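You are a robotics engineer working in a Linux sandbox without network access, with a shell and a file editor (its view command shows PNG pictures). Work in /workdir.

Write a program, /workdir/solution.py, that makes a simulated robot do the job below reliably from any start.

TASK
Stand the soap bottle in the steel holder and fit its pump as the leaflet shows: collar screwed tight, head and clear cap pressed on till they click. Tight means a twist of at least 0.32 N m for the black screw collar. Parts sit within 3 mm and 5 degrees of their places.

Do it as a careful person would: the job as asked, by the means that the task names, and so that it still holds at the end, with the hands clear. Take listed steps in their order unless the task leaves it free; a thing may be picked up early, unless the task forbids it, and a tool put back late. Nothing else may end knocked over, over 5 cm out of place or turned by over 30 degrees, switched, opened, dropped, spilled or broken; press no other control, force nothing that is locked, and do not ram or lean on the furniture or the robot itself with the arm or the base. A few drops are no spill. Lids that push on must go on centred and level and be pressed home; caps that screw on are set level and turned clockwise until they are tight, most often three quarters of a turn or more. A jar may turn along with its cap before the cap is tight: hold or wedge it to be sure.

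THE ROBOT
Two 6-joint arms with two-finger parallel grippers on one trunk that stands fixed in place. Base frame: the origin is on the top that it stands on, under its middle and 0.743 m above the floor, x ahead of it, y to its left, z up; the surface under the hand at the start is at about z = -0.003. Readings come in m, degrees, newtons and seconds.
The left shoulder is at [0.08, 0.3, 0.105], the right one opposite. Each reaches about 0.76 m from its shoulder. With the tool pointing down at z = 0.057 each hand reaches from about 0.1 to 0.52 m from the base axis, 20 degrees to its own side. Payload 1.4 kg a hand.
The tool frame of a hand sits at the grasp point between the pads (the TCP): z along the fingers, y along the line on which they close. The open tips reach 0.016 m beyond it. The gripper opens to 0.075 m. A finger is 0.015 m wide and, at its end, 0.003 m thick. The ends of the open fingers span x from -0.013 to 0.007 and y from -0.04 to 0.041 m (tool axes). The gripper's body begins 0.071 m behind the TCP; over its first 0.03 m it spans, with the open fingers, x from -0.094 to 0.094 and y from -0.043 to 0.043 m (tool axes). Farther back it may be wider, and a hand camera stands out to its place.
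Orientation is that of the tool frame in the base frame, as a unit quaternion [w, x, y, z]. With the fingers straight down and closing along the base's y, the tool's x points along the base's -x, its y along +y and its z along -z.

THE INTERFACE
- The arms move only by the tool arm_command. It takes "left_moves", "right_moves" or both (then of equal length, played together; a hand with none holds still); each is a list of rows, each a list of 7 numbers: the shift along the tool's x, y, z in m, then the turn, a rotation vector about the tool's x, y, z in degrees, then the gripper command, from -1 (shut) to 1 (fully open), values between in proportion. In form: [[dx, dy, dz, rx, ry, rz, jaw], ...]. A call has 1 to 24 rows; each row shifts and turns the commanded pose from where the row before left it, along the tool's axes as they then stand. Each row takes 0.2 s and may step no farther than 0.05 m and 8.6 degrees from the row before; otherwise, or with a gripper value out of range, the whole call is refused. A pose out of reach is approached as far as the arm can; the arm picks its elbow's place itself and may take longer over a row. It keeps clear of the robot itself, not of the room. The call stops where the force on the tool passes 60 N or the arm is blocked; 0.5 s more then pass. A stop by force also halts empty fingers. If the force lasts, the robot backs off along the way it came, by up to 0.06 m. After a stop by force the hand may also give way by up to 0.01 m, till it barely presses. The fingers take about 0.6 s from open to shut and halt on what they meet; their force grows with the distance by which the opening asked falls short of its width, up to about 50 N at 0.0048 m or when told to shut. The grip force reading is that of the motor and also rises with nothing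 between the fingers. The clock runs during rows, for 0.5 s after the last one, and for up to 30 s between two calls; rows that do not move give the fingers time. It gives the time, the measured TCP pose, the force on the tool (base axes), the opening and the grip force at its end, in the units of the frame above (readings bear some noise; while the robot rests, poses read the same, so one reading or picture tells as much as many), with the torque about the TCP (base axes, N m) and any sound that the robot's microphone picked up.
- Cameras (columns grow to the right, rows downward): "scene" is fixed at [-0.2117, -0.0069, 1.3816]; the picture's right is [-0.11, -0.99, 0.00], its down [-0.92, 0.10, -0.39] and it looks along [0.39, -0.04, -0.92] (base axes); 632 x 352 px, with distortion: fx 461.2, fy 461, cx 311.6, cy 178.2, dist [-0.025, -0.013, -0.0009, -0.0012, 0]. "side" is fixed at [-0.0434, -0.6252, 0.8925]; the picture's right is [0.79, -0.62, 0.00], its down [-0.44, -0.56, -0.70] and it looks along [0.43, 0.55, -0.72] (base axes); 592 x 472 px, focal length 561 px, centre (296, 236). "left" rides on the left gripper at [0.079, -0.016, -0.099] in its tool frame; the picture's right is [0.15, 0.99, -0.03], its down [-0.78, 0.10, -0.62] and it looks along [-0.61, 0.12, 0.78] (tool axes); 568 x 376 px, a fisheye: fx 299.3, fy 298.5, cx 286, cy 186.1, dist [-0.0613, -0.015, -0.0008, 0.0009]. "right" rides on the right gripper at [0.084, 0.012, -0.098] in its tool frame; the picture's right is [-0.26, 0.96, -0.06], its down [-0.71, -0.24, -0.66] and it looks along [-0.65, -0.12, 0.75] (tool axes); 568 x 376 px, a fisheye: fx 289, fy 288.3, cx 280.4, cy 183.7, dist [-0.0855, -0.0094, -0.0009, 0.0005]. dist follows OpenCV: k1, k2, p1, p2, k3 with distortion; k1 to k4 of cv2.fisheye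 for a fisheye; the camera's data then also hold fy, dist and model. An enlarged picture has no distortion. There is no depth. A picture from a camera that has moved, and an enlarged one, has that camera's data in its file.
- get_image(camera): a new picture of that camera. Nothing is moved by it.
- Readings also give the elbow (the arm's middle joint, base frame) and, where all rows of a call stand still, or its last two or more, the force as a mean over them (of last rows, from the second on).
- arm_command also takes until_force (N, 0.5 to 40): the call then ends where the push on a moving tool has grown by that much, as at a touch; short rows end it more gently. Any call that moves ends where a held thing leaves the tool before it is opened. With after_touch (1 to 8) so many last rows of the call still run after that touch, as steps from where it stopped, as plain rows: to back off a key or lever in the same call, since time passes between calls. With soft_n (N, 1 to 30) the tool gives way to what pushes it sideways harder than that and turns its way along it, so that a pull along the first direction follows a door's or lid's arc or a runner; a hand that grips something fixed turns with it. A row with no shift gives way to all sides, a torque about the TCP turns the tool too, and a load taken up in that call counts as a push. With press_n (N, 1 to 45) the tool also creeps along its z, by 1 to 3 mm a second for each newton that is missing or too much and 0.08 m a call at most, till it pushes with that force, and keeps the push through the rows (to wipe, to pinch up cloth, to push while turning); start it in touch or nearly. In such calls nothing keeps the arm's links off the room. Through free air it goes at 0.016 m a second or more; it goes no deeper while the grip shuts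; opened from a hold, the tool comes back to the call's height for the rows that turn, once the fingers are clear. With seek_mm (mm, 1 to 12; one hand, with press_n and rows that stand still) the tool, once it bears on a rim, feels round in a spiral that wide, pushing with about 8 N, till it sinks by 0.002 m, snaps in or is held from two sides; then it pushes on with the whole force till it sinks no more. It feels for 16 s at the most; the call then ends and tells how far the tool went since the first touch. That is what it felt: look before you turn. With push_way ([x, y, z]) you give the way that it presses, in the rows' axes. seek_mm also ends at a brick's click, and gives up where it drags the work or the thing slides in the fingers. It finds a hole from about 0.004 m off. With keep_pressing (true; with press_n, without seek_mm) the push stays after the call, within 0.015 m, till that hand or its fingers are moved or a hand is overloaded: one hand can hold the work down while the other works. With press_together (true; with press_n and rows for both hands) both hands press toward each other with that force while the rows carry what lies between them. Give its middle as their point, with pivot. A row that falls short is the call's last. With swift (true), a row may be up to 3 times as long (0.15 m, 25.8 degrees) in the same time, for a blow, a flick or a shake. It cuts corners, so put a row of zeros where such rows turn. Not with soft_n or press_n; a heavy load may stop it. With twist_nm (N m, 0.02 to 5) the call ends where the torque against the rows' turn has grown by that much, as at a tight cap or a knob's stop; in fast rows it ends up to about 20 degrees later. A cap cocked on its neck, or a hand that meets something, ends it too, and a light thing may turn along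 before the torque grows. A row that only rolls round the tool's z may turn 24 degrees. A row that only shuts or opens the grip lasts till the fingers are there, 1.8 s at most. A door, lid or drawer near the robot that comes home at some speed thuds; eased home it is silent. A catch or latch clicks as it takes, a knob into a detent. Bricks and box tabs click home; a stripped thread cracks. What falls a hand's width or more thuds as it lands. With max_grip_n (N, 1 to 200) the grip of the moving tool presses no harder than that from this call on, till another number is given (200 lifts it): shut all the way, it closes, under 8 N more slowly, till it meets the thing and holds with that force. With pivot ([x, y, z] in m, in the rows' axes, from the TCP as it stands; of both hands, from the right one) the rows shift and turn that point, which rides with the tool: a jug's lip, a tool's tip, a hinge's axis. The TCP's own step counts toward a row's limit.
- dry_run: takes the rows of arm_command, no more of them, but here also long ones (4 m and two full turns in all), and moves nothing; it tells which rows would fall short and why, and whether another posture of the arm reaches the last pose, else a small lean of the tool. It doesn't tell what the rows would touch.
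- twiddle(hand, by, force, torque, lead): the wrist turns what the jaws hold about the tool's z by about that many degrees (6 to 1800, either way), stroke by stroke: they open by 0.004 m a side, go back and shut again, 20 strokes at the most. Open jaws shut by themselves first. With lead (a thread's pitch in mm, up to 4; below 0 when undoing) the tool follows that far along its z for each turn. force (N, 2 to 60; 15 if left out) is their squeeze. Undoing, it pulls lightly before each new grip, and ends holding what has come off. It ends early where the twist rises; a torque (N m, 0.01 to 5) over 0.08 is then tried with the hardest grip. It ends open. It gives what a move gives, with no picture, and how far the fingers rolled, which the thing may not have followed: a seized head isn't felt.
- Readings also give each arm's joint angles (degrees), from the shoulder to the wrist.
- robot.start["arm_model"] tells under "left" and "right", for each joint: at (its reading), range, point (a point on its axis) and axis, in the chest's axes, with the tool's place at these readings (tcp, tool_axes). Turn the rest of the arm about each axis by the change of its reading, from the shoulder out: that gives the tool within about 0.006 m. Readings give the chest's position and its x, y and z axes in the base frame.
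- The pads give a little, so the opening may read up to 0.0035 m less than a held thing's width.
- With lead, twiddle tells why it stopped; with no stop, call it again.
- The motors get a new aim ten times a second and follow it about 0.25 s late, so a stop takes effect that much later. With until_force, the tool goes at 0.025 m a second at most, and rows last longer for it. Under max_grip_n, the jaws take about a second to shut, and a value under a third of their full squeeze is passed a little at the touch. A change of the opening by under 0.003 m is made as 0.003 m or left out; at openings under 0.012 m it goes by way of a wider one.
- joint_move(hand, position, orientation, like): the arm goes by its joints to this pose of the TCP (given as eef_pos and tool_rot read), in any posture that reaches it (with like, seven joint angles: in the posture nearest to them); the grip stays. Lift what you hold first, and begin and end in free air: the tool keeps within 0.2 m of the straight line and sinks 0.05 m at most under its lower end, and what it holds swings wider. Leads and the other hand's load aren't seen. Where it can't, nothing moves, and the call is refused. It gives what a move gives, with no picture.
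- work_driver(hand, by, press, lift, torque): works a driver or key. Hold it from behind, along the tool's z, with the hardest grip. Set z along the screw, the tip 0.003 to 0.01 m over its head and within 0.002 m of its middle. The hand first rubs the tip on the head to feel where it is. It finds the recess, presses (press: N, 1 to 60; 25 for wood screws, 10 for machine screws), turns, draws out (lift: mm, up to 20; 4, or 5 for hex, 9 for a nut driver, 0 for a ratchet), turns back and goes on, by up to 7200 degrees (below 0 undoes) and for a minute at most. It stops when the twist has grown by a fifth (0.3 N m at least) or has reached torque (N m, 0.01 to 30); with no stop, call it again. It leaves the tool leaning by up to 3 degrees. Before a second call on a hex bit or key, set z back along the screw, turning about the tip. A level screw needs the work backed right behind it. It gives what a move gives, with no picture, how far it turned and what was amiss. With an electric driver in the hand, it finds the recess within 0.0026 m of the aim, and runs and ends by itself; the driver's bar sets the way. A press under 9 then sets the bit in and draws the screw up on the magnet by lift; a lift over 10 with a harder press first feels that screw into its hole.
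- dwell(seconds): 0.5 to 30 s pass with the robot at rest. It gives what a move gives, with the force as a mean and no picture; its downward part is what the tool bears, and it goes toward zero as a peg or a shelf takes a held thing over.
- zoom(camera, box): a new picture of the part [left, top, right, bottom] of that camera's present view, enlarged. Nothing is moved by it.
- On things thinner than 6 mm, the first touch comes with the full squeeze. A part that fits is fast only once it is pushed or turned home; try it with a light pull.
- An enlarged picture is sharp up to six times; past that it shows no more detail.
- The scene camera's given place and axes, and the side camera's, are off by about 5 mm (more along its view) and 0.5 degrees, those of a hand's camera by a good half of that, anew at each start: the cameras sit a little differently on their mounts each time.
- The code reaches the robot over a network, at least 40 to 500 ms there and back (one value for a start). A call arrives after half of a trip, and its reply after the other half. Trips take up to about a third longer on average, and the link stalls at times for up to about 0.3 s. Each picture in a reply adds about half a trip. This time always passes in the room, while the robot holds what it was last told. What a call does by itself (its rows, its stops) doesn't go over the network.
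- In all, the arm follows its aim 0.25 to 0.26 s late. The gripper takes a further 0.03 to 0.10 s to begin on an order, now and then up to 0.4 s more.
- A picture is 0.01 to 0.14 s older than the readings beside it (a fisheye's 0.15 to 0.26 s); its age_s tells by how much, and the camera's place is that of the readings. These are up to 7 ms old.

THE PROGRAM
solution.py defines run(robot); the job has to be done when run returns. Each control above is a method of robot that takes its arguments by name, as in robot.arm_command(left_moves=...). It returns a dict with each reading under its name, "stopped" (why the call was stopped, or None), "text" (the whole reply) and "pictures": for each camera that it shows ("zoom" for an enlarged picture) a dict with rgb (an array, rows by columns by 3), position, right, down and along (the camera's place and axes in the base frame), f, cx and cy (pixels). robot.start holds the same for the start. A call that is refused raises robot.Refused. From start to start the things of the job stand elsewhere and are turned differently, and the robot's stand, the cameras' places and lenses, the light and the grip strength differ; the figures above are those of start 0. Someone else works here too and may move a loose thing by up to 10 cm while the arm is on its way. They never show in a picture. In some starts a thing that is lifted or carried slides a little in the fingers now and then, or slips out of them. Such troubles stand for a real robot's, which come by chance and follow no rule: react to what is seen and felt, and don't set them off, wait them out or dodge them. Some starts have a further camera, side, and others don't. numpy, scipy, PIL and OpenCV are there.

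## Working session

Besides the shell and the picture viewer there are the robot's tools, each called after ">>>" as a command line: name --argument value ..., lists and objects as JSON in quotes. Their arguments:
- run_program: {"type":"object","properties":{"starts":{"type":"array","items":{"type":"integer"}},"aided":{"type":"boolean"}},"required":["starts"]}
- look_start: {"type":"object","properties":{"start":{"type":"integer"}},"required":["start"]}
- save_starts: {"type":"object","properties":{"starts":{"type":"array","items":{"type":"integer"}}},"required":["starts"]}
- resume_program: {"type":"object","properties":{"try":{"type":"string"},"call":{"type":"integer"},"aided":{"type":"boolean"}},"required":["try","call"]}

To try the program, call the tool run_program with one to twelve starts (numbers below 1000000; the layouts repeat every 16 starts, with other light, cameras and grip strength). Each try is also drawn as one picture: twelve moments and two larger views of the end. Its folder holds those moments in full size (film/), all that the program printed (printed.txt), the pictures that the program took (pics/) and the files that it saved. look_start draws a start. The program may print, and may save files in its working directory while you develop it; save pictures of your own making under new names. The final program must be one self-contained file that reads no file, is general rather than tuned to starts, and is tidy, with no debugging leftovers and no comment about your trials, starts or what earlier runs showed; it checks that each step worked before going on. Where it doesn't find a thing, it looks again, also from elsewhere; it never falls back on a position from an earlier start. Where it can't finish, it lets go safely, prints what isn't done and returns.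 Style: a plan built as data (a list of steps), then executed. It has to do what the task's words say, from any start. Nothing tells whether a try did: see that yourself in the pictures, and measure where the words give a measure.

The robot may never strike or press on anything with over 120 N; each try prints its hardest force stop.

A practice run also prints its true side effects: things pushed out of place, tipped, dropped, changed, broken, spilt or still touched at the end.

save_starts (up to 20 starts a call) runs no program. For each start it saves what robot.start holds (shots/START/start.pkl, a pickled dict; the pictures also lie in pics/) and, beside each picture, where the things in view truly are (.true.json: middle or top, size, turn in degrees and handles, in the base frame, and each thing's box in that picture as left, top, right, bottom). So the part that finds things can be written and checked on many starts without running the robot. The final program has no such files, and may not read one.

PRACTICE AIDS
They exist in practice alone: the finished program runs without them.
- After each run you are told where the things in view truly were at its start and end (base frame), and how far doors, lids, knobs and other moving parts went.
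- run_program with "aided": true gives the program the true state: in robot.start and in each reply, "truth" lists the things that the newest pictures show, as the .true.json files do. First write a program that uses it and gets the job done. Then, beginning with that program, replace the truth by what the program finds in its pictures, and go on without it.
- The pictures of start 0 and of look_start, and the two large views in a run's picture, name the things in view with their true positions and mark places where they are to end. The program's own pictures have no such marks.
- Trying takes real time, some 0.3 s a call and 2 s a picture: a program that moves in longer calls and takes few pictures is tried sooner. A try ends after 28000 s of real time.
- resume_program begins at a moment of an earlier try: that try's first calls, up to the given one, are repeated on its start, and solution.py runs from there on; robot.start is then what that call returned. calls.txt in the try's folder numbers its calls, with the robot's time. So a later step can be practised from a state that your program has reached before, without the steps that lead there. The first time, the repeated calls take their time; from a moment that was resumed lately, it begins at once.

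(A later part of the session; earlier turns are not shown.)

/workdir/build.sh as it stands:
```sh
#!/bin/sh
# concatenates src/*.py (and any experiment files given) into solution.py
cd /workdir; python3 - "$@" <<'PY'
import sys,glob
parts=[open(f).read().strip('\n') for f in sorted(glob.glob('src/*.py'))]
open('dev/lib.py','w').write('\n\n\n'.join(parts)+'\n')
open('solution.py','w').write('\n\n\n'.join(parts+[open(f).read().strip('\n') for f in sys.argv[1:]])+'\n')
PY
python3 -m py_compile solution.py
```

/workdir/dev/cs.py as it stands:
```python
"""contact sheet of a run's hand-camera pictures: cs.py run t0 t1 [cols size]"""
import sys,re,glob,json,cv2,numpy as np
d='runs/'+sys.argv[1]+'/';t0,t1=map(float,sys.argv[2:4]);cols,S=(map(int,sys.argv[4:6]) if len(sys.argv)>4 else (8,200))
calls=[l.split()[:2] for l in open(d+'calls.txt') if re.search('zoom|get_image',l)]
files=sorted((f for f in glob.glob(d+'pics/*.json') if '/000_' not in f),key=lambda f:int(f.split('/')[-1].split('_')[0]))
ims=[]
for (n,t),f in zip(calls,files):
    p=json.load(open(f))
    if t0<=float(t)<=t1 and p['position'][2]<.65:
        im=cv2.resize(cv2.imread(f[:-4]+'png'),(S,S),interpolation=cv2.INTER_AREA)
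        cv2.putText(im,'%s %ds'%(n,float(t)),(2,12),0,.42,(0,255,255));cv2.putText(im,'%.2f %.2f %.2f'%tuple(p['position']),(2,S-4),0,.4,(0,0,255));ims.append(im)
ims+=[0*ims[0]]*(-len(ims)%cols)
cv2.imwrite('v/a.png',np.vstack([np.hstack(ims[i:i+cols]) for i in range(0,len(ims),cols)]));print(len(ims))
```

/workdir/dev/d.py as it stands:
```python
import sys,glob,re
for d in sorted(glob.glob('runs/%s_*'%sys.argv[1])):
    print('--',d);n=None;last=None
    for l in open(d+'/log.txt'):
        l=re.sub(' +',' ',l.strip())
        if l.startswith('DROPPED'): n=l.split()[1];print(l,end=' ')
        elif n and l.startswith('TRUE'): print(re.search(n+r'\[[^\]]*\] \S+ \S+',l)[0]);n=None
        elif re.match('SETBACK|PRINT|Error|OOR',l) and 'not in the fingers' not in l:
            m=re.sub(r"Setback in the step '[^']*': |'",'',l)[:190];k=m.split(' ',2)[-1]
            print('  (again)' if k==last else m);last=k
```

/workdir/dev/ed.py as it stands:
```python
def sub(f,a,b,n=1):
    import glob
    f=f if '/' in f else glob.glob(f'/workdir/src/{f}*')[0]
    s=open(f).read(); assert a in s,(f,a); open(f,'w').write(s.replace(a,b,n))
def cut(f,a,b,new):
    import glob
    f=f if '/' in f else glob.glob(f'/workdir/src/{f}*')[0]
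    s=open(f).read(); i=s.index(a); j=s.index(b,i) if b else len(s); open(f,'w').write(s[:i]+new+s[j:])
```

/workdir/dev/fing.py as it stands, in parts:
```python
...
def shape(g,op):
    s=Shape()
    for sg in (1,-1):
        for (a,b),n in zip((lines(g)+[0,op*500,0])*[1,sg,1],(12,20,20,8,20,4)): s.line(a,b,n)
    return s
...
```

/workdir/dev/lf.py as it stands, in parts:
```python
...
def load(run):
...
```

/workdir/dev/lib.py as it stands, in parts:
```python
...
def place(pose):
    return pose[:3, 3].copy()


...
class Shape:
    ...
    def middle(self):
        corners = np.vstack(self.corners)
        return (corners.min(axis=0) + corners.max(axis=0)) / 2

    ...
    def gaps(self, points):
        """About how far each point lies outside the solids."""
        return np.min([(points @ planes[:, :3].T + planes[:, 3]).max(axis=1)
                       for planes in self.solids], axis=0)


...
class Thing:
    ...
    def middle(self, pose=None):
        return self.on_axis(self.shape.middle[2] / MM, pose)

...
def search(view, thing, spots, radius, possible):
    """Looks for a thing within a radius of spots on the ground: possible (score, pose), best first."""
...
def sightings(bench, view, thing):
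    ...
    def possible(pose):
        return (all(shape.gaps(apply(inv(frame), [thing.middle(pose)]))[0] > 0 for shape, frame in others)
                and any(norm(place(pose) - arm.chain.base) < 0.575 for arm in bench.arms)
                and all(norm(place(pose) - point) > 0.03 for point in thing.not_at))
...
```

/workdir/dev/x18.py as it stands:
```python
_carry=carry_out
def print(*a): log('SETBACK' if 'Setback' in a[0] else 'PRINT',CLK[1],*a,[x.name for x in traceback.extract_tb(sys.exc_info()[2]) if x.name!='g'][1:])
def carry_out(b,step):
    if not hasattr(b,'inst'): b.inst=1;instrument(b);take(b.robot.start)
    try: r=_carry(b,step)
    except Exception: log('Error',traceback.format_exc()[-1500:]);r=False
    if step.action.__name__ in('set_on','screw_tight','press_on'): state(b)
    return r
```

```bash
cd /workdir && ./build.sh && for d in runs/064_*; do echo "-- $d"; grep -E 'SETBACK|PRINT|Error' $d/log.txt | cut -c1-330 | sed 's/  */ /g'; grep -c 'not there' $d/log.txt; done
```

```text
-- runs/064_start102
PRINT [155.5, 103] [0.13 0.19 1.07] ['scene', 'side'] leaflet[ 1 1 -4] t0/0 holder[-3 3 -5] t0/0 rack[-7 4 -5] t0/0 board[-1 -1 -5] t0/0 bottle[-6 5 -5] t0/0 pump[-7 6 -4] t0/0 collar[-2 -1 -5] t1/0 head[-2 -1 -3] t0/0 cap[-1 2 -4] t88/90
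0
-- runs/064_start120
PRINT [483.6, 261] [-0.11 -0.21 1.05] ['scene', 'side'] leaflet[ 4 -7 2] t0/0 holder[ 4 -5 1] t0/0 rack[ 8 -6 1] t0/0 board[-2 -5 1] t0/0 bottle[ 8 -4 1] t0/0 pump[10 -5 1] t0/0 collar[-4 -8 2] t1/0 head[-4 -3 5] t70/71 cap[-3 -5 1] t88/90
7
-- runs/064_start130
SETBACK 98 Setback in the step 'measure the arms by their cameras': the rack isn't where it seemed to be. ['calibrate', 'adjust']
PRINT [314.2, 224] [-0.21 -0.12 1.36] ['scene', 'side'] leaflet[-4 -5 1] t0/0 holder[ 0 -2 -3] t0/0 rack[-1 -2 -3] t0/0 board[-5 -3 -3] t0/0 bottle[ 0 -4 -4] t0/0 pump[ 0 -5 -3] t0/0 collar[-4 1 -3] t13/14 head[-5 -3 -3] t1/0 cap[-5 2 -3] t89/90
0
-- runs/064_start131
PRINT [231.3, 133] [ 0.02 -0.01 1.04] ['scene', 'side'] leaflet[-5 0 -4] t0/0 holder[-8 1 -5] t0/0 rack[-7 2 -5] t0/0 board[-8 -1 -6] t0/0 bottle[-7 2 -5] t0/0 pump[-6 3 -5] t0/0 collar[-8 -1 -4] t1/0 head[-8 0 -5] t89/90 cap[-10 0 0] t91/90
1
-- runs/064_start136
PRINT [216.9, 132] [-0.19 0.02 1.4 ] ['scene', 'side'] leaflet[ 1 -10 -1] t0/0 holder[ 1 -6 -4] t0/0 rack[ 6 -8 -3] t0/0 board[-6 -5 -4] t0/0 bottle[ 6 -6 -3] t0/0 pump[ 8 -8 -3] t0/0 collar[-7 -9 -3] t0/0 head[-8 -4 -1] t70/71 cap[-7 -7 -3] t88/90
1
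-- runs/064_start137
PRINT [210.1, 118] [0.32 0.04 1.13] ['scene', 'side'] leaflet[10 -3 4] t0/0 holder[ 8 57 0] t0/0 rack[ 0 3 -1] t0/0 board[ 0 0 -1] t0/0 bottle[3 3 0] t2/0 pump[1 3 0] t0/0 collar[-2 0 0] t0/0 head[-4 0 0] t0/0 cap[-4 -1 0] t89/90
1
-- runs/064_start152
SETBACK 96 Setback in the step 'find the head': there is no clear way for the left arm. ['locate', 'outlooks', 'park', 'travel']
PRINT [430.6, 202] [-0.29 -0.21 1.37] ['scene', 'side'] leaflet[ 4 -8 1] t0/0 holder[ 1 -5 0] t0/0 rack[ 8 -6 0] t0/0 board[-3 -5 0] t0/0 bottle[ 8 -4 0] t0/0 pump[10 -6 0] t0/0 collar[-6 -9 0] t1/0 head[-6 -2 4] t70/71 cap[-3 -6 0] t90/90
3
-- runs/064_start153
PRINT [240.3, 162] [0.41 0.01 1.12] ['scene', 'side'] leaflet[ 7 -1 1] t0/0 holder[0 4 1] t0/0 rack[0 3 0] t0/0 board[-1 5 1] t0/0 bottle[-4 5 4] t9/0 pump[0 3 1] t0/0 collar[-5 1 2] t2/0 head[0 0 0] t0/0 cap[-4 0 3] t90/90
1
-- runs/064_start168
PRINT [267.6, 123] [-0.08 -0.01 1.07] ['scene', 'side'] leaflet[ 4 -9 -2] t0/0 holder[ 3 -4 -2] t0/0 rack[ 5 -5 -1] t0/0 board[-4 -4 -2] t0/0 bottle[ 5 -4 -1] t0/0 pump[ 7 -5 -1] t0/0 collar[-5 -8 -1] t0/0 head[-5 -3 5] t70/71 cap[-3 -5 -1] t90/90
0
-- runs/064_start184
PRINT [268.1, 126] [0.04 0. 1.09] ['scene', 'side'] leaflet[12 -9 -3] t0/0 holder[ 4 -4 -3] t0/0 rack[ 9 -4 -2] t0/0 board[-2 -5 -3] t0/0 bottle[13 2 2] t12/0 pump[10 -4 -2] t0/0 collar[-4 -9 -2] t0/0 head[-3 -2 3] t70/71 cap[-3 -6 -3] t89/90
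0
```

```bash
cd /workdir; cut -c1-170 runs/064_start152/log.txt | sed 's/  */ /g' | head -12; python3 dev/cs.py 064_start137 20 220 12 130; python3 - <<'EOF'
import json,glob,re
d='/workdir/runs/064_start152/'
calls=[l.split()[:2] for l in open(d+'calls.txt') if re.search('zoom|get_image',l)]
files=sorted((f for f in glob.glob(d+'pics/*.json') if '/000_' not in f and 'true' not in f),key=lambda f:int(f.split('/')[-1].split('_')[0]))
for (n,t),f in zip(calls,files):
    if 84<int(n)<100: p=json.load(open(f));print(n,t,p['position'],p['along'])
EOF
```

```text
 planview scene 19
survey [15.8, 21] leaflet[-1 16 8] t0/0 holder[-3 14 9] t1/0 rack[-4 11 10] t0/0 board[-4 14 9] t0/0 bottle[ 0 14 2] t0/0 pump[-4 11 10] t0/0 collar[ 1 15 2] t0/0 he
 planview scene 73
calib 14 [0.76 0.68 0.76] [0.64 0.7 0.56] least 0.48279253832120944
 recog 81 cap #1 [0.54 0.52] sup 4.2 True [ 256. -232. 15.] t90 h-118
 recog 92 head #2 [0.32 0.15] sup -1.4 False [-28. 54. 26.] t90 h137
 not there head 92
SETBACK 96 Setback in the step 'find the head': there is no clear way for the left arm. ['locate', 'outlooks', 'park', 'travel']
 stood down 107
TRUE holder[264 -43 7] y123 t0 bottle[-18 214 43] y-15 t0 pump[ 37 259 63] y29 t0 collar[ 47 -217 4] y169 t0 head[-113 -206 -5] y-84 t71 cap[ -5 -183 10] y63
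 recog 113 holder #3 [0.83 0.83] sup 10.5 True [265. -48. 7.] t0 h-6
 planview scene 127
36
88 164.4 [0.0889, 0.1581, 0.1678] [-0.6386, -0.352, -0.6843]
90 169.2 [-0.1041, 0.1953, 0.1762] [0.2346, -0.6895, -0.6853]
91 169.5 [-0.2614, 0.3257, 0.8917] [0.5441, -0.3441, -0.7652]
92 169.8 [-0.2854, -0.2092, 1.3579] [0.3633, 0.0837, -0.9279]
```

View /workdir/runs/064_start137/film.png

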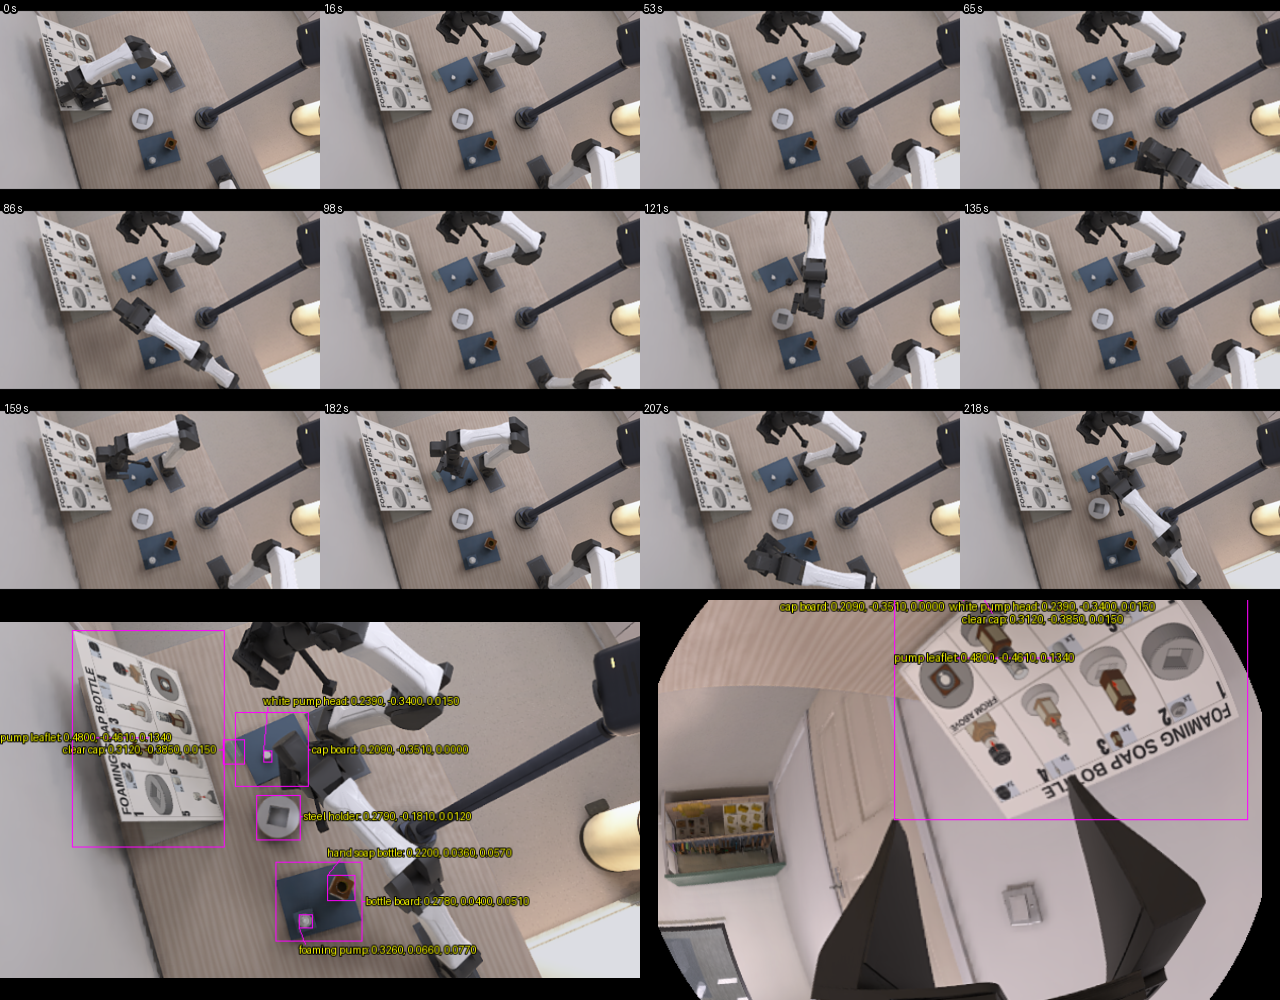

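```bash
cd /workdir && python3 - <<'EOF'
import sys; sys.path.insert(0,'dev')
from ed import *
sub('75','''                and any(norm(place(pose) - arm.chain.base)''','''                and bench.stand.shape.gaps(thing.middle(pose)[None])[0] > 0.02
                and any(norm(place(pose) - arm.chain.base)''')
EOF
./build.sh dev/dbg.py dev/x18.py
```

```text
(no output)
```

>>> run_program --starts '[137,120,152,131,124,125,126,127,128,129]'

```text
start 137: the program ran to its end; ended at 1548 s after 832 calls; force stops 0; side effects: none; picture: runs/065_start137/film.png
truly, at the start (base frame, m): steel holder middle [0.286, -0.126, 0.012], turned 142.0 degrees; hand soap bottle middle [0.22, 0.036, 0.057], turned -141.0 degrees; foaming pump middle [0.326, 0.066, 0.077], turned 89.0 degrees; black screw collar middle [0.175, -0.284, 0.017], turned -109.0 degrees; white pump head middle [0.239, -0.34, 0.015], turned -2.0 degrees; clear cap middle [0.312, -0.385, 0.015], turned 96.0 degrees; pump leaflet middle [0.48, -0.461, 0.134], turned -96.0 degrees; cap board middle [0.209, -0.351, 0.0], turned -90.0 degrees; bottle board middle [0.278, 0.04, 0.051], turned -100.0 degrees
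truly, at the end (base frame, m): steel holder middle [0.286, -0.126, 0.012], turned 142.0 degrees; hand soap bottle middle [0.285, -0.126, 0.06], turned -128.0 degrees; foaming pump middle [0.285, -0.127, 0.084], turned 80.0 degrees; black screw collar middle [0.285, -0.126, 0.113], turned 162.0 degrees; white pump head middle [0.284, -0.126, 0.152], turned -128.0 degrees; clear cap middle [0.285, -0.126, 0.144], turned -140.0 degrees; cap board middle [0.209, -0.351, 0.0], turned -90.0 degrees; pump leaflet middle [0.48, -0.461, 0.134], turned -96.0 degrees

start 120: the program ran to its end; ended at 1869 s after 1031 calls; force stops 0; side effects: none; picture: runs/065_start120/film.png
truly, at the start (base frame, m): steel holder middle [0.264, -0.043, 0.007], turned 123.0 degrees; hand soap bottle middle [0.246, 0.171, 0.05], turned -15.0 degrees; foaming pump middle [0.301, 0.216, 0.07], turned 29.0 degrees; black screw collar middle [0.311, -0.26, 0.011], turned 169.0 degrees; white pump head middle [0.154, -0.248, 0.002], turned -85.0 degrees; clear cap middle [0.259, -0.226, 0.017], turned 63.0 degrees; pump leaflet middle [0.501, -0.293, 0.116], turned -87.0 degrees; bottle board middle [0.281, 0.166, 0.044], turned -60.0 degrees; cap board middle [0.261, -0.212, -0.005], turned -86.0 degrees
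truly, at the end (base frame, m): steel holder middle [0.265, -0.043, 0.007], turned 123.0 degrees; hand soap bottle middle [0.265, -0.043, 0.053], turned 33.0 degrees; foaming pump middle [0.264, -0.043, 0.077], turned -16.0 degrees; black screw collar middle [0.265, -0.043, 0.106], turned 167.0 degrees; white pump head middle [0.265, -0.045, 0.144], turned 30.0 degrees; clear cap middle [0.265, -0.043, 0.136], turned -133.0 degrees; cap board middle [0.261, -0.212, -0.005], turned -86.0 degrees; bottle board middle [0.281, 0.166, 0.044], turned -60.0 degrees; pump leaflet middle [0.501, -0.293, 0.116], turned -87.0 degrees

start 152: the program ran to its end; ended at 1934 s after 1020 calls; force stops 0; side effects: none; picture: runs/065_start152/film.png
truly, at the start (base frame, m): steel holder middle [0.264, -0.043, 0.007], turned 123.0 degrees; hand soap bottle middle [0.246, 0.171, 0.05], turned -15.0 degrees; foaming pump middle [0.301, 0.216, 0.07], turned 29.0 degrees; black screw collar middle [0.311, -0.26, 0.011], turned 169.0 degrees; white pump head middle [0.151, -0.249, 0.002], turned -84.0 degrees; clear cap middle [0.259, -0.226, 0.017], turned 63.0 degrees; pump leaflet middle [0.501, -0.293, 0.116], turned -87.0 degrees; bottle board middle [0.281, 0.166, 0.044], turned -60.0 degrees; cap board middle [0.261, -0.212, -0.005], turned -86.0 degrees
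truly, at the end (base frame, m): steel holder middle [0.264, -0.043, 0.007], turned 123.0 degrees; hand soap bottle middle [0.265, -0.043, 0.053], turned 33.0 degrees; foaming pump middle [0.265, -0.043, 0.077], turned 2.0 degrees; black screw collar middle [0.265, -0.043, 0.106], turned 170.0 degrees; white pump head middle [0.266, -0.045, 0.144], turned 33.0 degrees; clear cap middle [0.265, -0.043, 0.136], turned -122.0 degrees; bottle board middle [0.281, 0.166, 0.044], turned -60.0 degrees; cap board middle [0.261, -0.211, -0.005], turned -86.0 degrees; pump leaflet middle [0.501, -0.293, 0.116], turned -87.0 degrees

start 131: the program ran to its end; ended at 1223 s after 793 calls; force stops 1, the hardest at 60 N; side effects: none; picture: runs/065_start131/film.png
truly, at the start (base frame, m): steel holder middle [0.347, -0.025, 0.01], turned -172.0 degrees; hand soap bottle middle [0.398, 0.126, 0.054], turned -74.0 degrees; foaming pump middle [0.379, 0.215, 0.074], turned -2.0 degrees; black screw collar middle [0.324, -0.324, 0.014], turned -112.0 degrees; white pump head middle [0.384, -0.226, 0.004], turned 3.0 degrees; clear cap middle [0.188, -0.305, 0.012], turned 0.0 degrees; pump leaflet middle [0.533, -0.291, 0.135], turned -95.0 degrees; bottle board middle [0.336, 0.181, 0.048], turned -89.0 degrees; cap board middle [0.31, -0.314, -0.002], turned -89.0 degrees
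truly, at the end (base frame, m): steel holder middle [0.347, -0.025, 0.01], turned -172.0 degrees; hand soap bottle middle [0.347, -0.025, 0.057], turned -172.0 degrees; foaming pump middle [0.347, -0.025, 0.081], turned -38.0 degrees; black screw collar middle [0.347, -0.025, 0.11], turned 16.0 degrees; white pump head middle [0.347, -0.023, 0.149], turned -172.0 degrees; clear cap middle [0.347, -0.025, 0.14], turned -130.0 degrees; cap board middle [0.312, -0.314, -0.002], turned -90.0 degrees; bottle board middle [0.336, 0.181, 0.048], turned -89.0 degrees; pump leaflet middle [0.533, -0.291, 0.135], turned -95.0 degrees

start 124: the program ran to its end; ended at 1463 s after 862 calls; force stops 0; side effects: none; picture: runs/065_start124/film.png
truly, at the start (base frame, m): steel holder middle [0.32, 0.05, 0.008], turned -9.0 degrees; hand soap bottle middle [0.285, 0.15, 0.054], turned 38.0 degrees; foaming pump middle [0.335, 0.276, 0.074], turned 55.0 degrees; black screw collar middle [0.339, -0.227, 0.013], turned -164.0 degrees; white pump head middle [0.292, -0.081, 0.003], turned -144.0 degrees; clear cap middle [0.396, -0.162, 0.011], turned 162.0 degrees; pump leaflet middle [0.512, -0.33, 0.135], turned -93.0 degrees; bottle board middle [0.305, 0.229, 0.047], turned -70.0 degrees; cap board middle [0.272, -0.218, -0.004], turned -130.0 degrees
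truly, at the end (base frame, m): steel holder middle [0.32, 0.05, 0.008], turned -9.0 degrees; hand soap bottle middle [0.32, 0.049, 0.057], turned 81.0 degrees; foaming pump middle [0.319, 0.049, 0.082], turned 18.0 degrees; black screw collar middle [0.32, 0.049, 0.112], turned 92.0 degrees; white pump head middle [0.317, 0.049, 0.152], turned -100.0 degrees; clear cap middle [0.32, 0.049, 0.143], turned 60.0 degrees; bottle board middle [0.305, 0.229, 0.047], turned -70.0 degrees; cap board middle [0.272, -0.218, -0.004], turned -130.0 degrees; pump leaflet middle [0.517, -0.33, 0.135], turned -94.0 degrees

start 125: the program ran to its end; ended at 1106 s after 667 calls; force stops 1, the hardest at 60 N; side effects: none; picture: runs/065_start125/film.png
truly, at the start (base frame, m): steel holder middle [0.266, 0.004, 0.01], turned -128.0 degrees; hand soap bottle middle [0.265, 0.292, 0.056], turned 135.0 degrees; foaming pump middle [0.323, 0.283, 0.076], turned 116.0 degrees; black screw collar middle [0.268, -0.084, 0.007], turned 178.0 degrees; white pump head middle [0.194, -0.214, 0.012], turned 90.0 degrees; clear cap middle [0.393, -0.194, 0.013], turned -3.0 degrees; bottle board middle [0.28, 0.246, 0.049], turned -88.0 degrees; pump leaflet middle [0.562, -0.222, 0.12], turned -84.0 degrees; cap board middle [0.28, -0.191, -0.002], turned -96.0 degrees
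truly, at the end (base frame, m): steel holder middle [0.266, 0.005, 0.01], turned -127.0 degrees; hand soap bottle middle [0.266, 0.006, 0.059], turned -36.0 degrees; foaming pump middle [0.267, 0.006, 0.084], turned 69.0 degrees; black screw collar middle [0.266, 0.006, 0.114], turned 107.0 degrees; white pump head middle [0.268, 0.008, 0.154], turned 143.0 degrees; clear cap middle [0.266, 0.006, 0.145], turned -88.0 degrees; bottle board middle [0.28, 0.246, 0.049], turned -87.0 degrees; cap board middle [0.28, -0.191, -0.002], turned -96.0 degrees

start 126: the program ran to its end; ended at 689 s after 297 calls; force stops 0; side effects: none; picture: runs/065_start126/film.png
truly, at the start (base frame, m): steel holder middle [0.346, -0.034, 0.015], turned 23.0 degrees; hand soap bottle middle [0.023, 0.113, 0.054], turned 11.0 degrees; foaming pump middle [0.16, 0.192, 0.077], turned -112.0 degrees; black screw collar middle [0.404, -0.162, 0.02], turned -104.0 degrees; white pump head middle [0.432, -0.218, 0.018], turned 2.0 degrees; clear cap middle [0.447, -0.132, 0.026], turned 133.0 degrees; cap board middle [0.405, -0.202, 0.003], turned -47.0 degrees; bottle board middle [0.148, 0.14, 0.052], turned -51.0 degrees; pump leaflet middle [0.687, -0.121, 0.138], turned -52.0 degrees
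truly, at the end (base frame, m): steel holder middle [0.346, -0.034, 0.015], turned 23.0 degrees; hand soap bottle middle [0.023, 0.113, 0.054], turned 11.0 degrees; foaming pump middle [0.16, 0.192, 0.077], turned -112.0 degrees; black screw collar middle [0.404, -0.162, 0.02], turned -104.0 degrees; white pump head middle [0.432, -0.218, 0.018], turned 2.0 degrees; clear cap middle [0.447, -0.132, 0.026], turned 133.0 degrees; bottle board middle [0.148, 0.14, 0.052], turned -51.0 degrees

start 127: the program ran to its end; ended at 1107 s after 728 calls; force stops 0; side effects: none; picture: runs/065_start127/film.png
truly, at the start (base frame, m): steel holder middle [0.257, -0.112, 0.007], turned 40.0 degrees; hand soap bottle middle [0.349, 0.044, 0.054], turned -57.0 degrees; foaming pump middle [0.355, 0.139, 0.074], turned 85.0 degrees; black screw collar middle [0.226, -0.37, 0.012], turned -147.0 degrees; white pump head middle [0.365, -0.327, 0.01], turned -60.0 degrees; clear cap middle [0.282, -0.338, 0.018], turned 117.0 degrees; cap board middle [0.292, -0.356, -0.005], turned -121.0 degrees; bottle board middle [0.315, 0.099, 0.047], turned -83.0 degrees; pump leaflet middle [0.556, -0.461, 0.114], turned -95.0 degrees
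truly, at the end (base frame, m): steel holder middle [0.257, -0.112, 0.007], turned 41.0 degrees; hand soap bottle middle [0.258, -0.112, 0.057], turned -49.0 degrees; foaming pump middle [0.258, -0.112, 0.082], turned 50.0 degrees; black screw collar middle [0.258, -0.112, 0.112], turned -137.0 degrees; white pump head middle [0.256, -0.113, 0.152], turned -49.0 degrees; clear cap middle [0.258, -0.112, 0.144], turned -143.0 degrees; cap board middle [0.292, -0.356, -0.005], turned -121.0 degrees

start 128: the program ran to its end; ended at 1257 s after 749 calls; force stops 0; side effects: none; picture: runs/065_start128/film.png
truly, at the start (base frame, m): steel holder middle [0.275, -0.044, 0.013], turned 173.0 degrees; hand soap bottle middle [0.352, 0.167, 0.059], turned 123.0 degrees; foaming pump middle [0.367, 0.249, 0.079], turned -65.0 degrees; black screw collar middle [0.41, -0.272, 0.018], turned 59.0 degrees; white pump head middle [0.319, -0.281, 0.016], turned -8.0 degrees; clear cap middle [0.456, -0.181, 0.016], turned 20.0 degrees; bottle board middle [0.326, 0.211, 0.053], turned -85.0 degrees; cap board middle [0.349, -0.264, 0.001], turned -57.0 degrees; pump leaflet middle [0.588, -0.317, 0.132], turned -84.0 degrees
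truly, at the end (base frame, m): steel holder middle [0.275, -0.044, 0.013], turned 173.0 degrees; hand soap bottle middle [0.275, -0.043, 0.062], turned 83.0 degrees; foaming pump middle [0.274, -0.043, 0.087], turned -111.0 degrees; black screw collar middle [0.275, -0.043, 0.117], turned 95.0 degrees; white pump head middle [0.274, -0.046, 0.158], turned -8.0 degrees; clear cap middle [0.275, -0.043, 0.148], turned -4.0 degrees; bottle board middle [0.326, 0.211, 0.053], turned -85.0 degrees; cap board middle [0.349, -0.264, 0.001], turned -57.0 degrees

start 129: the program ran to its end; ended at 1044 s after 740 calls; force stops 0; side effects: none; picture: runs/065_start129/film.png
truly, at the start (base frame, m): steel holder middle [0.336, -0.064, 0.015], turned -175.0 degrees; hand soap bottle middle [0.396, 0.092, 0.06], turned -167.0 degrees; foaming pump middle [0.414, 0.184, 0.08], turned 6.0 degrees; black screw collar middle [0.387, -0.196, 0.02], turned 173.0 degrees; white pump head middle [0.217, -0.164, 0.01], turned -117.0 degrees; clear cap middle [0.258, -0.29, 0.026], turned 170.0 degrees; cap board middle [0.339, -0.243, 0.003], turned -95.0 degrees; bottle board middle [0.37, 0.152, 0.054], turned -92.0 degrees; pump leaflet middle [0.55, -0.424, 0.126], turned -87.0 degrees
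truly, at the end (base frame, m): steel holder middle [0.337, -0.064, 0.015], turned -175.0 degrees; hand soap bottle middle [0.336, -0.065, 0.063], turned -175.0 degrees; foaming pump middle [0.336, -0.065, 0.087], turned -25.0 degrees; black screw collar middle [0.336, -0.065, 0.116], turned 80.0 degrees; white pump head middle [0.334, -0.065, 0.155], turned -85.0 degrees; clear cap middle [0.336, -0.065, 0.147], turned -125.0 degrees; cap board middle [0.339, -0.243, 0.003], turned -95.0 degrees; pump leaflet middle [0.55, -0.424, 0.126], turned -87.0 degrees; bottle board middle [0.37, 0.153, 0.054], turned -91.0 degrees
```

```bash
cd /workdir && ./build.sh && python3 dev/d.py 065
```

```text
-- runs/065_start120
SETBACK 625 no hand can take the head where it is. [set_on, fetch, plan_grasp]
OOR ["right hand out of reach, approached as far as the arm can: row 4 (row 4: the arm would meet the robots body; short by 0.004 m and 0.0 degrees)"] 5 (array([-57., -32., -4., 83., 0., -0.
SETBACK 675 the right arm: out of reach. [set_on, fetch, pick, line, follow, play]
OOR ["right hand out of reach, approached as far as the arm can: row 5 (row 5: the arm would meet the robots body; short by 0.006 m and 0.0 degrees)"] 6 (array([-56., -32., -3., 83., 1., -0.
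SETBACK 734 the right arm: out of reach. [set_on, fetch, pick, line, follow, play]
PRINT 1031 The bottle stands in its holder with pump, collar, head and cap fitted. []
-- runs/065_start124
SETBACK 590 something is in the way of the left hand. [set_on, fetch, pick, settle]
  (again)
SETBACK 668 something is in the way of the right hand. [set_on, fetch, pick, settle]
PRINT 862 The bottle stands in its holder with pump, collar, head and cap fitted. []
-- runs/065_start125
PRINT 667 The bottle stands in its holder with pump, collar, head and cap fitted. []
-- runs/065_start126
SETBACK 203 the left arm: stopped in row 3 (left hand): the arm was blocked (forearm on something outside); the commanded pose is now the measured one. [locate, inspect, close_view, look_fro
SETBACK 268 there is no clear way for the right arm. [locate, outlooks, park, travel]
SETBACK 273 there is no clear way for the right arm. [stand_down, park, travel]
  (again)
  (again)
  (again)
  (again)
  (again)
PRINT 297 Not done: find the head; find the collar; stand the bottle in the holder; put the pump into the bottle; set the collar on the neck; screw the collar tight; see how the holder stand
-- runs/065_start127
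PRINT 728 The bottle stands in its holder with pump, collar, head and cap fitted. []
-- runs/065_start128
PRINT 749 The bottle stands in its holder with pump, collar, head and cap fitted. []
-- runs/065_start129
PRINT 740 The bottle stands in its holder with pump, collar, head and cap fitted. []
-- runs/065_start131
PRINT 793 The bottle stands in its holder with pump, collar, head and cap fitted. []
-- runs/065_start137
SETBACK 529 the head isnt seen where it should be. [set_on, fetch, pick, measure]
OOR ["right hand out of reach, approached as far as the arm can: row 4 (row 4: the arm would meet the robots body; short by 0.005 m and 0.0 degrees)"] 5 (array([-39., -32., -4., 83., -1., 1.
SETBACK 595 the right arm: out of reach. [set_on, fetch, pick, line, follow, play]
OOR ["right hand out of reach, approached as far as the arm can: row 2 (row 2: the arm would meet the robots body; short by 0.005 m and 0.0 degrees)"] 5 (array([-40., -32., -4., 83., -0., -0
SETBACK 635 the right arm: out of reach. [set_on, fetch, pick, line, follow, play]
PRINT 832 The bottle stands in its holder with pump, collar, head and cap fitted. []
-- runs/065_start152
OOR ["right hand out of reach, approached as far as the arm can: row 3 (row 3: the arm would meet the robots body; short by 0.005 m and 0.0 degrees)"] 4 (array([-53., -32., -4., 83., -1., 1.
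SETBACK 606 the right arm: out of reach. [set_on, fetch, pick, line, follow, play]
OOR ["right hand out of reach, approached as far as the arm can: row 1 (row 1: the arm would meet the robots body; short by 0.006 m and 1.0 degrees)"] 5 (array([-57., -32., -4., 83., 2., -1.
SETBACK 667 the right arm: out of reach. [set_on, fetch, pick, line, follow, play]
PRINT 1020 The bottle stands in its holder with pump, collar, head and cap fitted. []
```

```bash
cd /workdir && ls && ls runs/065_start126 | head -50 && cat runs/065_start126/log.txt | cut -c1-220 | head -150
```

```text
__pycache__
build.sh
data
dev
pics
runs
shots
solution.py
src
start0
v
calls.txt
film
film.png
log.txt
m001_rcap.jpg
m002_rhead.jpg
m003_rhead.jpg
m004_rhead.jpg
m005_rhead.jpg
m006_rhead.jpg
m007_rhead.jpg
m008_rhead.jpg
m009_rhead.jpg
m010_rhead.jpg
m011_rhead.jpg
m012_rhead.jpg
m013_rhead.jpg
m014_rhead.jpg
m015_rholder.jpg
m016_rhead.jpg
m017_rhead.jpg
m018_rhead.jpg
m019_rhead.jpg
m020_rhead.jpg
m021_rhead.jpg
pics
plan116.jpg
plan145.jpg
plan23.jpg
plan243.jpg
plan77.jpg
printed.txt
rec122_head.pkl
rec127_head.pkl
rec131_head.pkl
rec151_head.pkl
rec156_head.pkl
rec160_head.pkl
rec167_head.pkl
rec175_head.pkl
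rec187_head.pkl
rec196_head.pkl
rec220_head.pkl
rec225_head.pkl
rec249_head.pkl
rec254_head.pkl
rec258_head.pkl
rec264_head.pkl
rec81_cap.pkl
rec89_head.pkl
 planview scene 23
survey [15.9, 23] ? ? ? ? ? ? ? ? ?
survey [15.9, 23] ? ? ? ? ? ? ? ? ?
 planview scene 77
calib 14 [0.75 0.68 0.74] [0.65 0.7  0.53] least 0.5274554273557845
  recog 81 cap #1 [0.49 0.48] sup 3.4 True [ 436. -147.   17.] t90 h-50
  recog 89 head #2 [0.43 0.48] sup 2.8 False [ 420. -232.    9.] t3 h102
  recog 94 head #3 [0.46 0.49 0.37] sup 3.0 True [ 419. -232.   10.] t2 h101
  recog 98 head #4 [0.48 0.46 0.44] sup 3.7 True [ 418. -230.    9.] t3 h-73
 not there head 98
 planview scene 116
  recog 122 head #5 [0.51 0.56] sup 4.4 True [ 419. -229.   11.] t1 h117
  recog 127 head #6 [0.42 0.5  0.37] sup 2.8 True [ 418. -230.    9.] t2 h80
  recog 131 head #7 [0.49 0.45 0.44] sup 3.6 True [ 418. -230.    9.] t3 h-71
 not there head 131
 planview side 145
  recog 151 head #8 [0.45 0.52] sup 3.4 False [ 418. -230.   11.] t1 h47
  recog 156 head #9 [0.44 0.49 0.36] sup 2.8 True [ 419. -231.    9.] t2 h99
  recog 160 head #10 [0.5  0.45 0.47] sup 3.9 True [ 418. -230.   10.] t2 h-74
 not there head 160
  recog 167 head #11 [0.11 0.07] sup -4.1 False [468. 230.  30.] t108 h42
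 not there head 167
  recog 175 head #12 [0.15 0.15] sup -3.1 False [482. 288.  16.] t107 h-141
 not there head 175
  recog 187 head #13 [0.19 0.06] sup -3.6 False [ -63. -420.   20.] t4 h50
 not there head 187
  recog 196 head #14 [0.14 0.05] sup -4.1 False [ 442. -601.   26.] t72 h59
 not there head 196
 not there head 197
   !! [454.0, 203] stopped in row 3 (left hand): the arm was blocked (forearm on something outside); the commanded pose is now the measured one None
SETBACK 203 Setback in the step 'find the head': the left arm: stopped in row 3 (left hand): the arm was blocked (forearm on something outside); the commanded pose is now the measured one. ['locate', 'inspect', 'close_vi
 stood down 208
  recog 212 holder #15 [0.82 0.81] sup 10.3 True [338. -42.  11.] t0 h3
  recog 220 head #16 [0.15 0.43] sup -0.4 False [365. 552. -23.] t71 h38
  recog 225 head #17 [0.13 0.46 0.14] sup -1.7 False [364. 544. -12.] t71 h38
 not there head 225
 planview scene 243
  recog 249 head #18 [0.45 0.6 ] sup 4.1 True [ 418. -229.   11.] t1 h39
  recog 254 head #19 [0.47 0.5  0.35] sup 3.0 False [ 419. -231.    9.] t2 h106
  recog 258 head #20 [0.5  0.45 0.46] sup 3.8 True [ 418. -230.   10.] t2 h-73
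 not there head 258
  recog 264 head #21 [0.22 0.2 ] sup -2.0 False [-47. -45.  -0.] t88 h-42
 not there head 264
SETBACK 268 Setback in the step 'find the head': there is no clear way for the right arm. ['locate', 'outlooks', 'park', 'travel']
SETBACK 273 Setback in the step 'find the head': there is no clear way for the right arm. ['stand_down', 'park', 'travel']
SETBACK 277 Setback in the step 'find the head': there is no clear way for the right arm. ['stand_down', 'park', 'travel']
SETBACK 281 Setback in the step 'find the head': there is no clear way for the right arm. ['stand_down', 'park', 'travel']
SETBACK 285 Setback in the step 'find the head': there is no clear way for the right arm. ['stand_down', 'park', 'travel']
SETBACK 289 Setback in the step 'find the head': there is no clear way for the right arm. ['stand_down', 'park', 'travel']
SETBACK 293 Setback in the step 'find the head': there is no clear way for the right arm. ['stand_down', 'park', 'travel']
PRINT 297 Not done: find the head; find the collar; stand the bottle in the holder; put the pump into the bottle; set the collar on the neck; screw the collar tight; see how the holder stands now; set the head on the pum
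```

```bash
cd /workdir && cat src/70_bench.py
```

```text
# ---------------------------------------------------------------- the table and ways across it

ROOMY = 0.04  # more room than this is as good as any


def gaps_to(bodies, obstacles, levels=()):
    """The room that bodies have, beyond their berths, over each level and to each obstacle."""
    points = np.vstack([apply(body.frame, body.shape.skin) for body in bodies])
    berths = np.concatenate([np.full(len(body.shape.skin), body.shape.berth) for body in bodies])
    gaps = [np.min(points[:, 2] - berths) - level for level in levels]
    for shape, frame in obstacles:
        local = apply(inv(frame), points)
        near = norm(local - shape.middle, axis=1) < shape.radius + ROOMY + berths
        gaps.append(np.min(shape.gaps(local[near]) - berths[near]) if near.any() else ROOMY)
    return np.minimum(gaps, ROOMY)


def within_limits(q):
    return np.clip(q, Chain.LOW + 3 * DEG, Chain.HIGH - 3 * DEG)


def detour(clear, start, goal):
    """Grows ways at random from two postures, mostly upward, till they meet: the stops to the goal."""
    dice = np.random.default_rng(0)
    outs, backs = [[start]], [[goal]]
    for ways, others in ((outs, backs), (backs, outs)) * 100:
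        way = ways[dice.integers(len(ways))]
        q = within_limits(way[-1] + dice.uniform(0, 0.5) * (Chain.RAISED - way[-1] + dice.normal(0, 0.6, 6)))
        if clear([way[-1], q]):
            ways.append([*way, q])
            others.sort(key=lambda other: -norm(other[-1] - q))
            if clear([q, others[-1][-1]]):
                return outs[-1][1:] + backs[-1][::-1]
    return None


class Bench:
    """The robot and all that is known about the table before it."""

    def __init__(self, robot):
        self.robot = robot
        self.arms = [Arm(robot, name) for name in ("left", "right")]
        self.cameras = {name: camera_pose(picture) for name, picture in robot.start["pictures"].items()
                        if name in ("scene", "side")}
        bases = [arm.chain.base for arm in self.arms]
        self.stand, self.fence = Body(stand_shape(bases), np.eye(4)), Body(fence_shape(bases), np.eye(4))
        self.things = all_things()
        self.stack = [self.things["holder"]]  # what is put together so far, from the bottom up
        self.table, self.scale = 0.0, 1.0
        self.leeway = 0.0  # how much of their berths the hands give up for a part that is hard to get at

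    def other(self, arm):
        return self.arms[arm is self.arms[0]]

    def nearest_first(self, point):
        """The arms; one that has had mishaps counts as farther off."""
        return sorted(self.arms, key=lambda arm: norm(arm.chain.base - point) + 0.22 * len(arm.mishaps))

    def resting(self, but=()):
        """The things whose places are known and that no hand holds."""
        left_out = [*but, *(arm.load for arm in self.arms)]
        return [thing for thing in self.things.values()
                if thing.pose is not None and thing not in left_out]

    @property
    def floor(self):
        """The height to travel and look above: clear of small parts, and of whatever is missing."""
        heights = [thing.heights(np.eye(4))[1] for thing in self.things.values()
                   if thing.pose is None and thing.name != "leaflet"]
        return self.table + max([0.045, *heights])

    def ground(self, point):
        """The point of the table or of a board that lies under a point."""
        boards = [thing for thing in self.resting() if thing.name in ("rack", "board")]
        low = np.array([*point[:2], self.table + 2 * MM])
        raised = any(board.shape.gaps(apply(inv(board.body().frame), [low]))[0] < 0 for board in boards)
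        return np.array([*point[:2], self.table + raised * 7.6 * MM * self.scale])

    def obstacles(self, arm, but=()):
        other = self.other(arm)
        held = [other.load.body(other.tool @ other.hold)] if other.load else []
        return [*(thing.body() for thing in self.resting(but)), self.stand, self.fence,
                *other.bodies(other.q, other.opening), *held]

    def halo(self):
        """More room round the leaflet, which stands where the outstretched arms are least exact."""
        return [thing.body(thing.pose @ shift(side * 0.035, -0.03, 0.02))
                for thing in self.resting() if thing.name == "leaflet" for side in (-1, 1)]

    def rooms(self, arm, q, obstacles, opening=None, laden=False):
        """An arm's room in a posture, with its load if laden: over the floor, over the table,
        to each obstacle and to itself."""
        upper, *bodies = arm.bodies(q, arm.opening if opening is None else opening)
        tool = bodies[2].frame
        if laden and arm.load:
            bodies.append(arm.load.body(tool @ arm.hold))
        camera = apply(tool @ arm.mount, [[0, 0, -0.02]])
        own = min(link.shape.gaps(apply(inv(link.frame), camera))[0] for link in (upper, bodies[0]))
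        ahead = (place(tool @ inv(Chain.TOOL)) - arm.chain.base) @ axis(turn_z(q[0]), 0)
        return np.r_[gaps_to(bodies, obstacles, (self.floor, self.table)), gaps_to(bodies[2:], [upper]),
                     own - 0.03, ahead - 0.02]

    def room(self, arm, q, obstacles, opening=None, laden=False):
        """The least of these, the floor aside."""
        return self.rooms(arm, q, obstacles, opening, laden)[1:].min()

    def route(self, arm, goal, winding=False):
        """Postures to pass on the way to a goal: the lowest way that keeps clear.

        What is close at one of its ends may be close near that end.
        """
        obstacles = self.obstacles(arm) + self.halo()
        ends = [(q, self.rooms(arm, q, obstacles, laden=True)) for q in (arm.q, goal)]

        def tilt(q):
            return angle_between(axis(arm.tool_at(q) @ arm.hold), UP)

        def passable(q, wanted):
            if arm.load and arm.load.name == "bottle" and tilt(q) > max(tilt(arm.q), tilt(goal)) + 18 * DEG:
                return False
            eased = [rooms - 2 * MM + (4 * wanted - np.minimum(rooms, 0)) * norm(q - end)
                     for end, rooms in ends]
            return np.all(self.rooms(arm, q, obstacles, laden=True) > np.minimum(wanted, np.minimum(*eased)))

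        def clear(stops, wanted=0.008):
            return all(passable(q, wanted) for start, end in zip(stops, stops[1:])
                       for q in arm.spaced(start, end, 0.5)[::-1])
        lifts = [(0, 0), (6, 0), (12, 0), (20, 0), (8, 12), (30, 0), (15, 20), (25, 30), (45, 15)]
        for wanted, (up, back) in itertools.product((0.035, 0.02, 0.008), lifts):
            lift = np.array([0, -back, -up, up + back, 0, 0]) * DEG
            stops = [*(within_limits(q + lift) for q, _ in ends if up), goal]
            if clear([arm.q, *stops], wanted):
                return stops
        if winding:
            return detour(functools.partial(clear, wanted=0.02), arm.q, goal) or detour(clear, arm.q, goal)
        return None

    def draw_up(self, arm):
        """Lifts a hand a little, unless that brings it closer to something; False if it doesn't."""
        obstacles, q = self.obstacles(arm), arm.joints(arm.above(arm.tool, 0.025))
        wanted = min(self.room(arm, arm.q, obstacles, laden=True) - 3 * MM, 0.01)
        if q is None or self.room(arm, q, obstacles, laden=True) < wanted:
            return False
        arm.rise(0.025)
        return True

    def travel(self, arm, goal):
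        """Takes an arm to a posture through free air."""
        for _ in range(4):
            stops = self.route(arm, goal, winding=True)
            if stops or not self.draw_up(arm):
                break
        if stops is None:
            raise Setback(f"there is no clear way for the {arm.name} arm")
        for stop in stops:
            arm.follow(arm.spaced(arm.q, stop, 0.5 if arm.load else 1.0))

    def park(self, *arms):
        """Raises arms and turns them to their own sides, one that has a free way there first."""
        away = [arm for arm in arms if arm.away]
        for winding in (True, False) * (len(away) > 1):
            away.sort(key=lambda arm: self.route(arm, arm.parked, winding) is None)
        for arm in away:
            self.travel(arm, arm.parked)
        for arm in arms:
            arm.drift = np.eye(4)

    def look_from(self, arm, point, distances, cost, avoid=()):
        """Aims a hand's camera at a point, along the free line of sight whose cost is least.

        It takes the first of the distances that it can; False if there is none.
        """
        lens, options = place(arm.mount), []
        arm.grip(arm.WIDEST)
        sight = unit([0.02, 0, 0.016] - lens)
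        for swing, lean, roll in block(range(-120, 121, 15), range(0, 76, 15), range(-90, 91, 45)) * DEG:
            tool = hand_pose((0, 0, 0), arm.bearing(point) + swing, lean, roll)
            q = arm.joints(at(point - apply(tool, lens + distances[0] * sight), tool), 3 * DEG)
            if q is not None and cost(apply(tool, sight)) < np.inf:
                effort = 0.12 * norm(q[4:]) + 0.05 * norm(q - arm.q) + 0.5 * arm.distrust(q)
                options.append((cost(apply(tool, sight)) + effort, q))
        obstacles, halo = self.obstacles(arm) + list(avoid), self.halo()
        for _, q in sorted(options, key=lambda option: option[0]):
            eye = place(arm.tool_at(q) @ arm.mount)
            near = point + 0.045 * unit(eye - point)
            if (self.rooms(arm, q, obstacles + halo).min() > 0.018
                    and not any(shape.hides(apply(inv(frame), [near]), apply(inv(frame), eye), 6 * MM)[0]
                                for shape, frame in obstacles) and self.route(arm, q)):
                self.travel(arm, q)
                return True
        return len(distances) > 1 and self.look_from(arm, point, distances[1:], cost, avoid)

    def view(self, arm, point, radius, subjects):
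        """A hand's view of some things; all else that is known may hide them."""
        view = arm.view(point, radius)
        other = self.other(arm)
        view.fixtures = [(thing.body(), 1.5 * MM) for thing in self.resting(subjects)
                         if thing.name not in ("board", "leaflet")]
        view.fixtures += [(body, 1.5 * MM) for body in other.bodies(other.q, other.opening)[3:]]
        if arm.load and arm.load not in subjects:
            view.riders.append((arm.load.body(inv(arm.mount) @ arm.hold), 2 * MM))
        return view


def slanted(facing, descent):
    """A cost for lines of sight: how far they are off the one with that heading and descent."""
    return functools.partial(angle_between, axis(turn_z(facing) @ turn_y(descent), 0))
```

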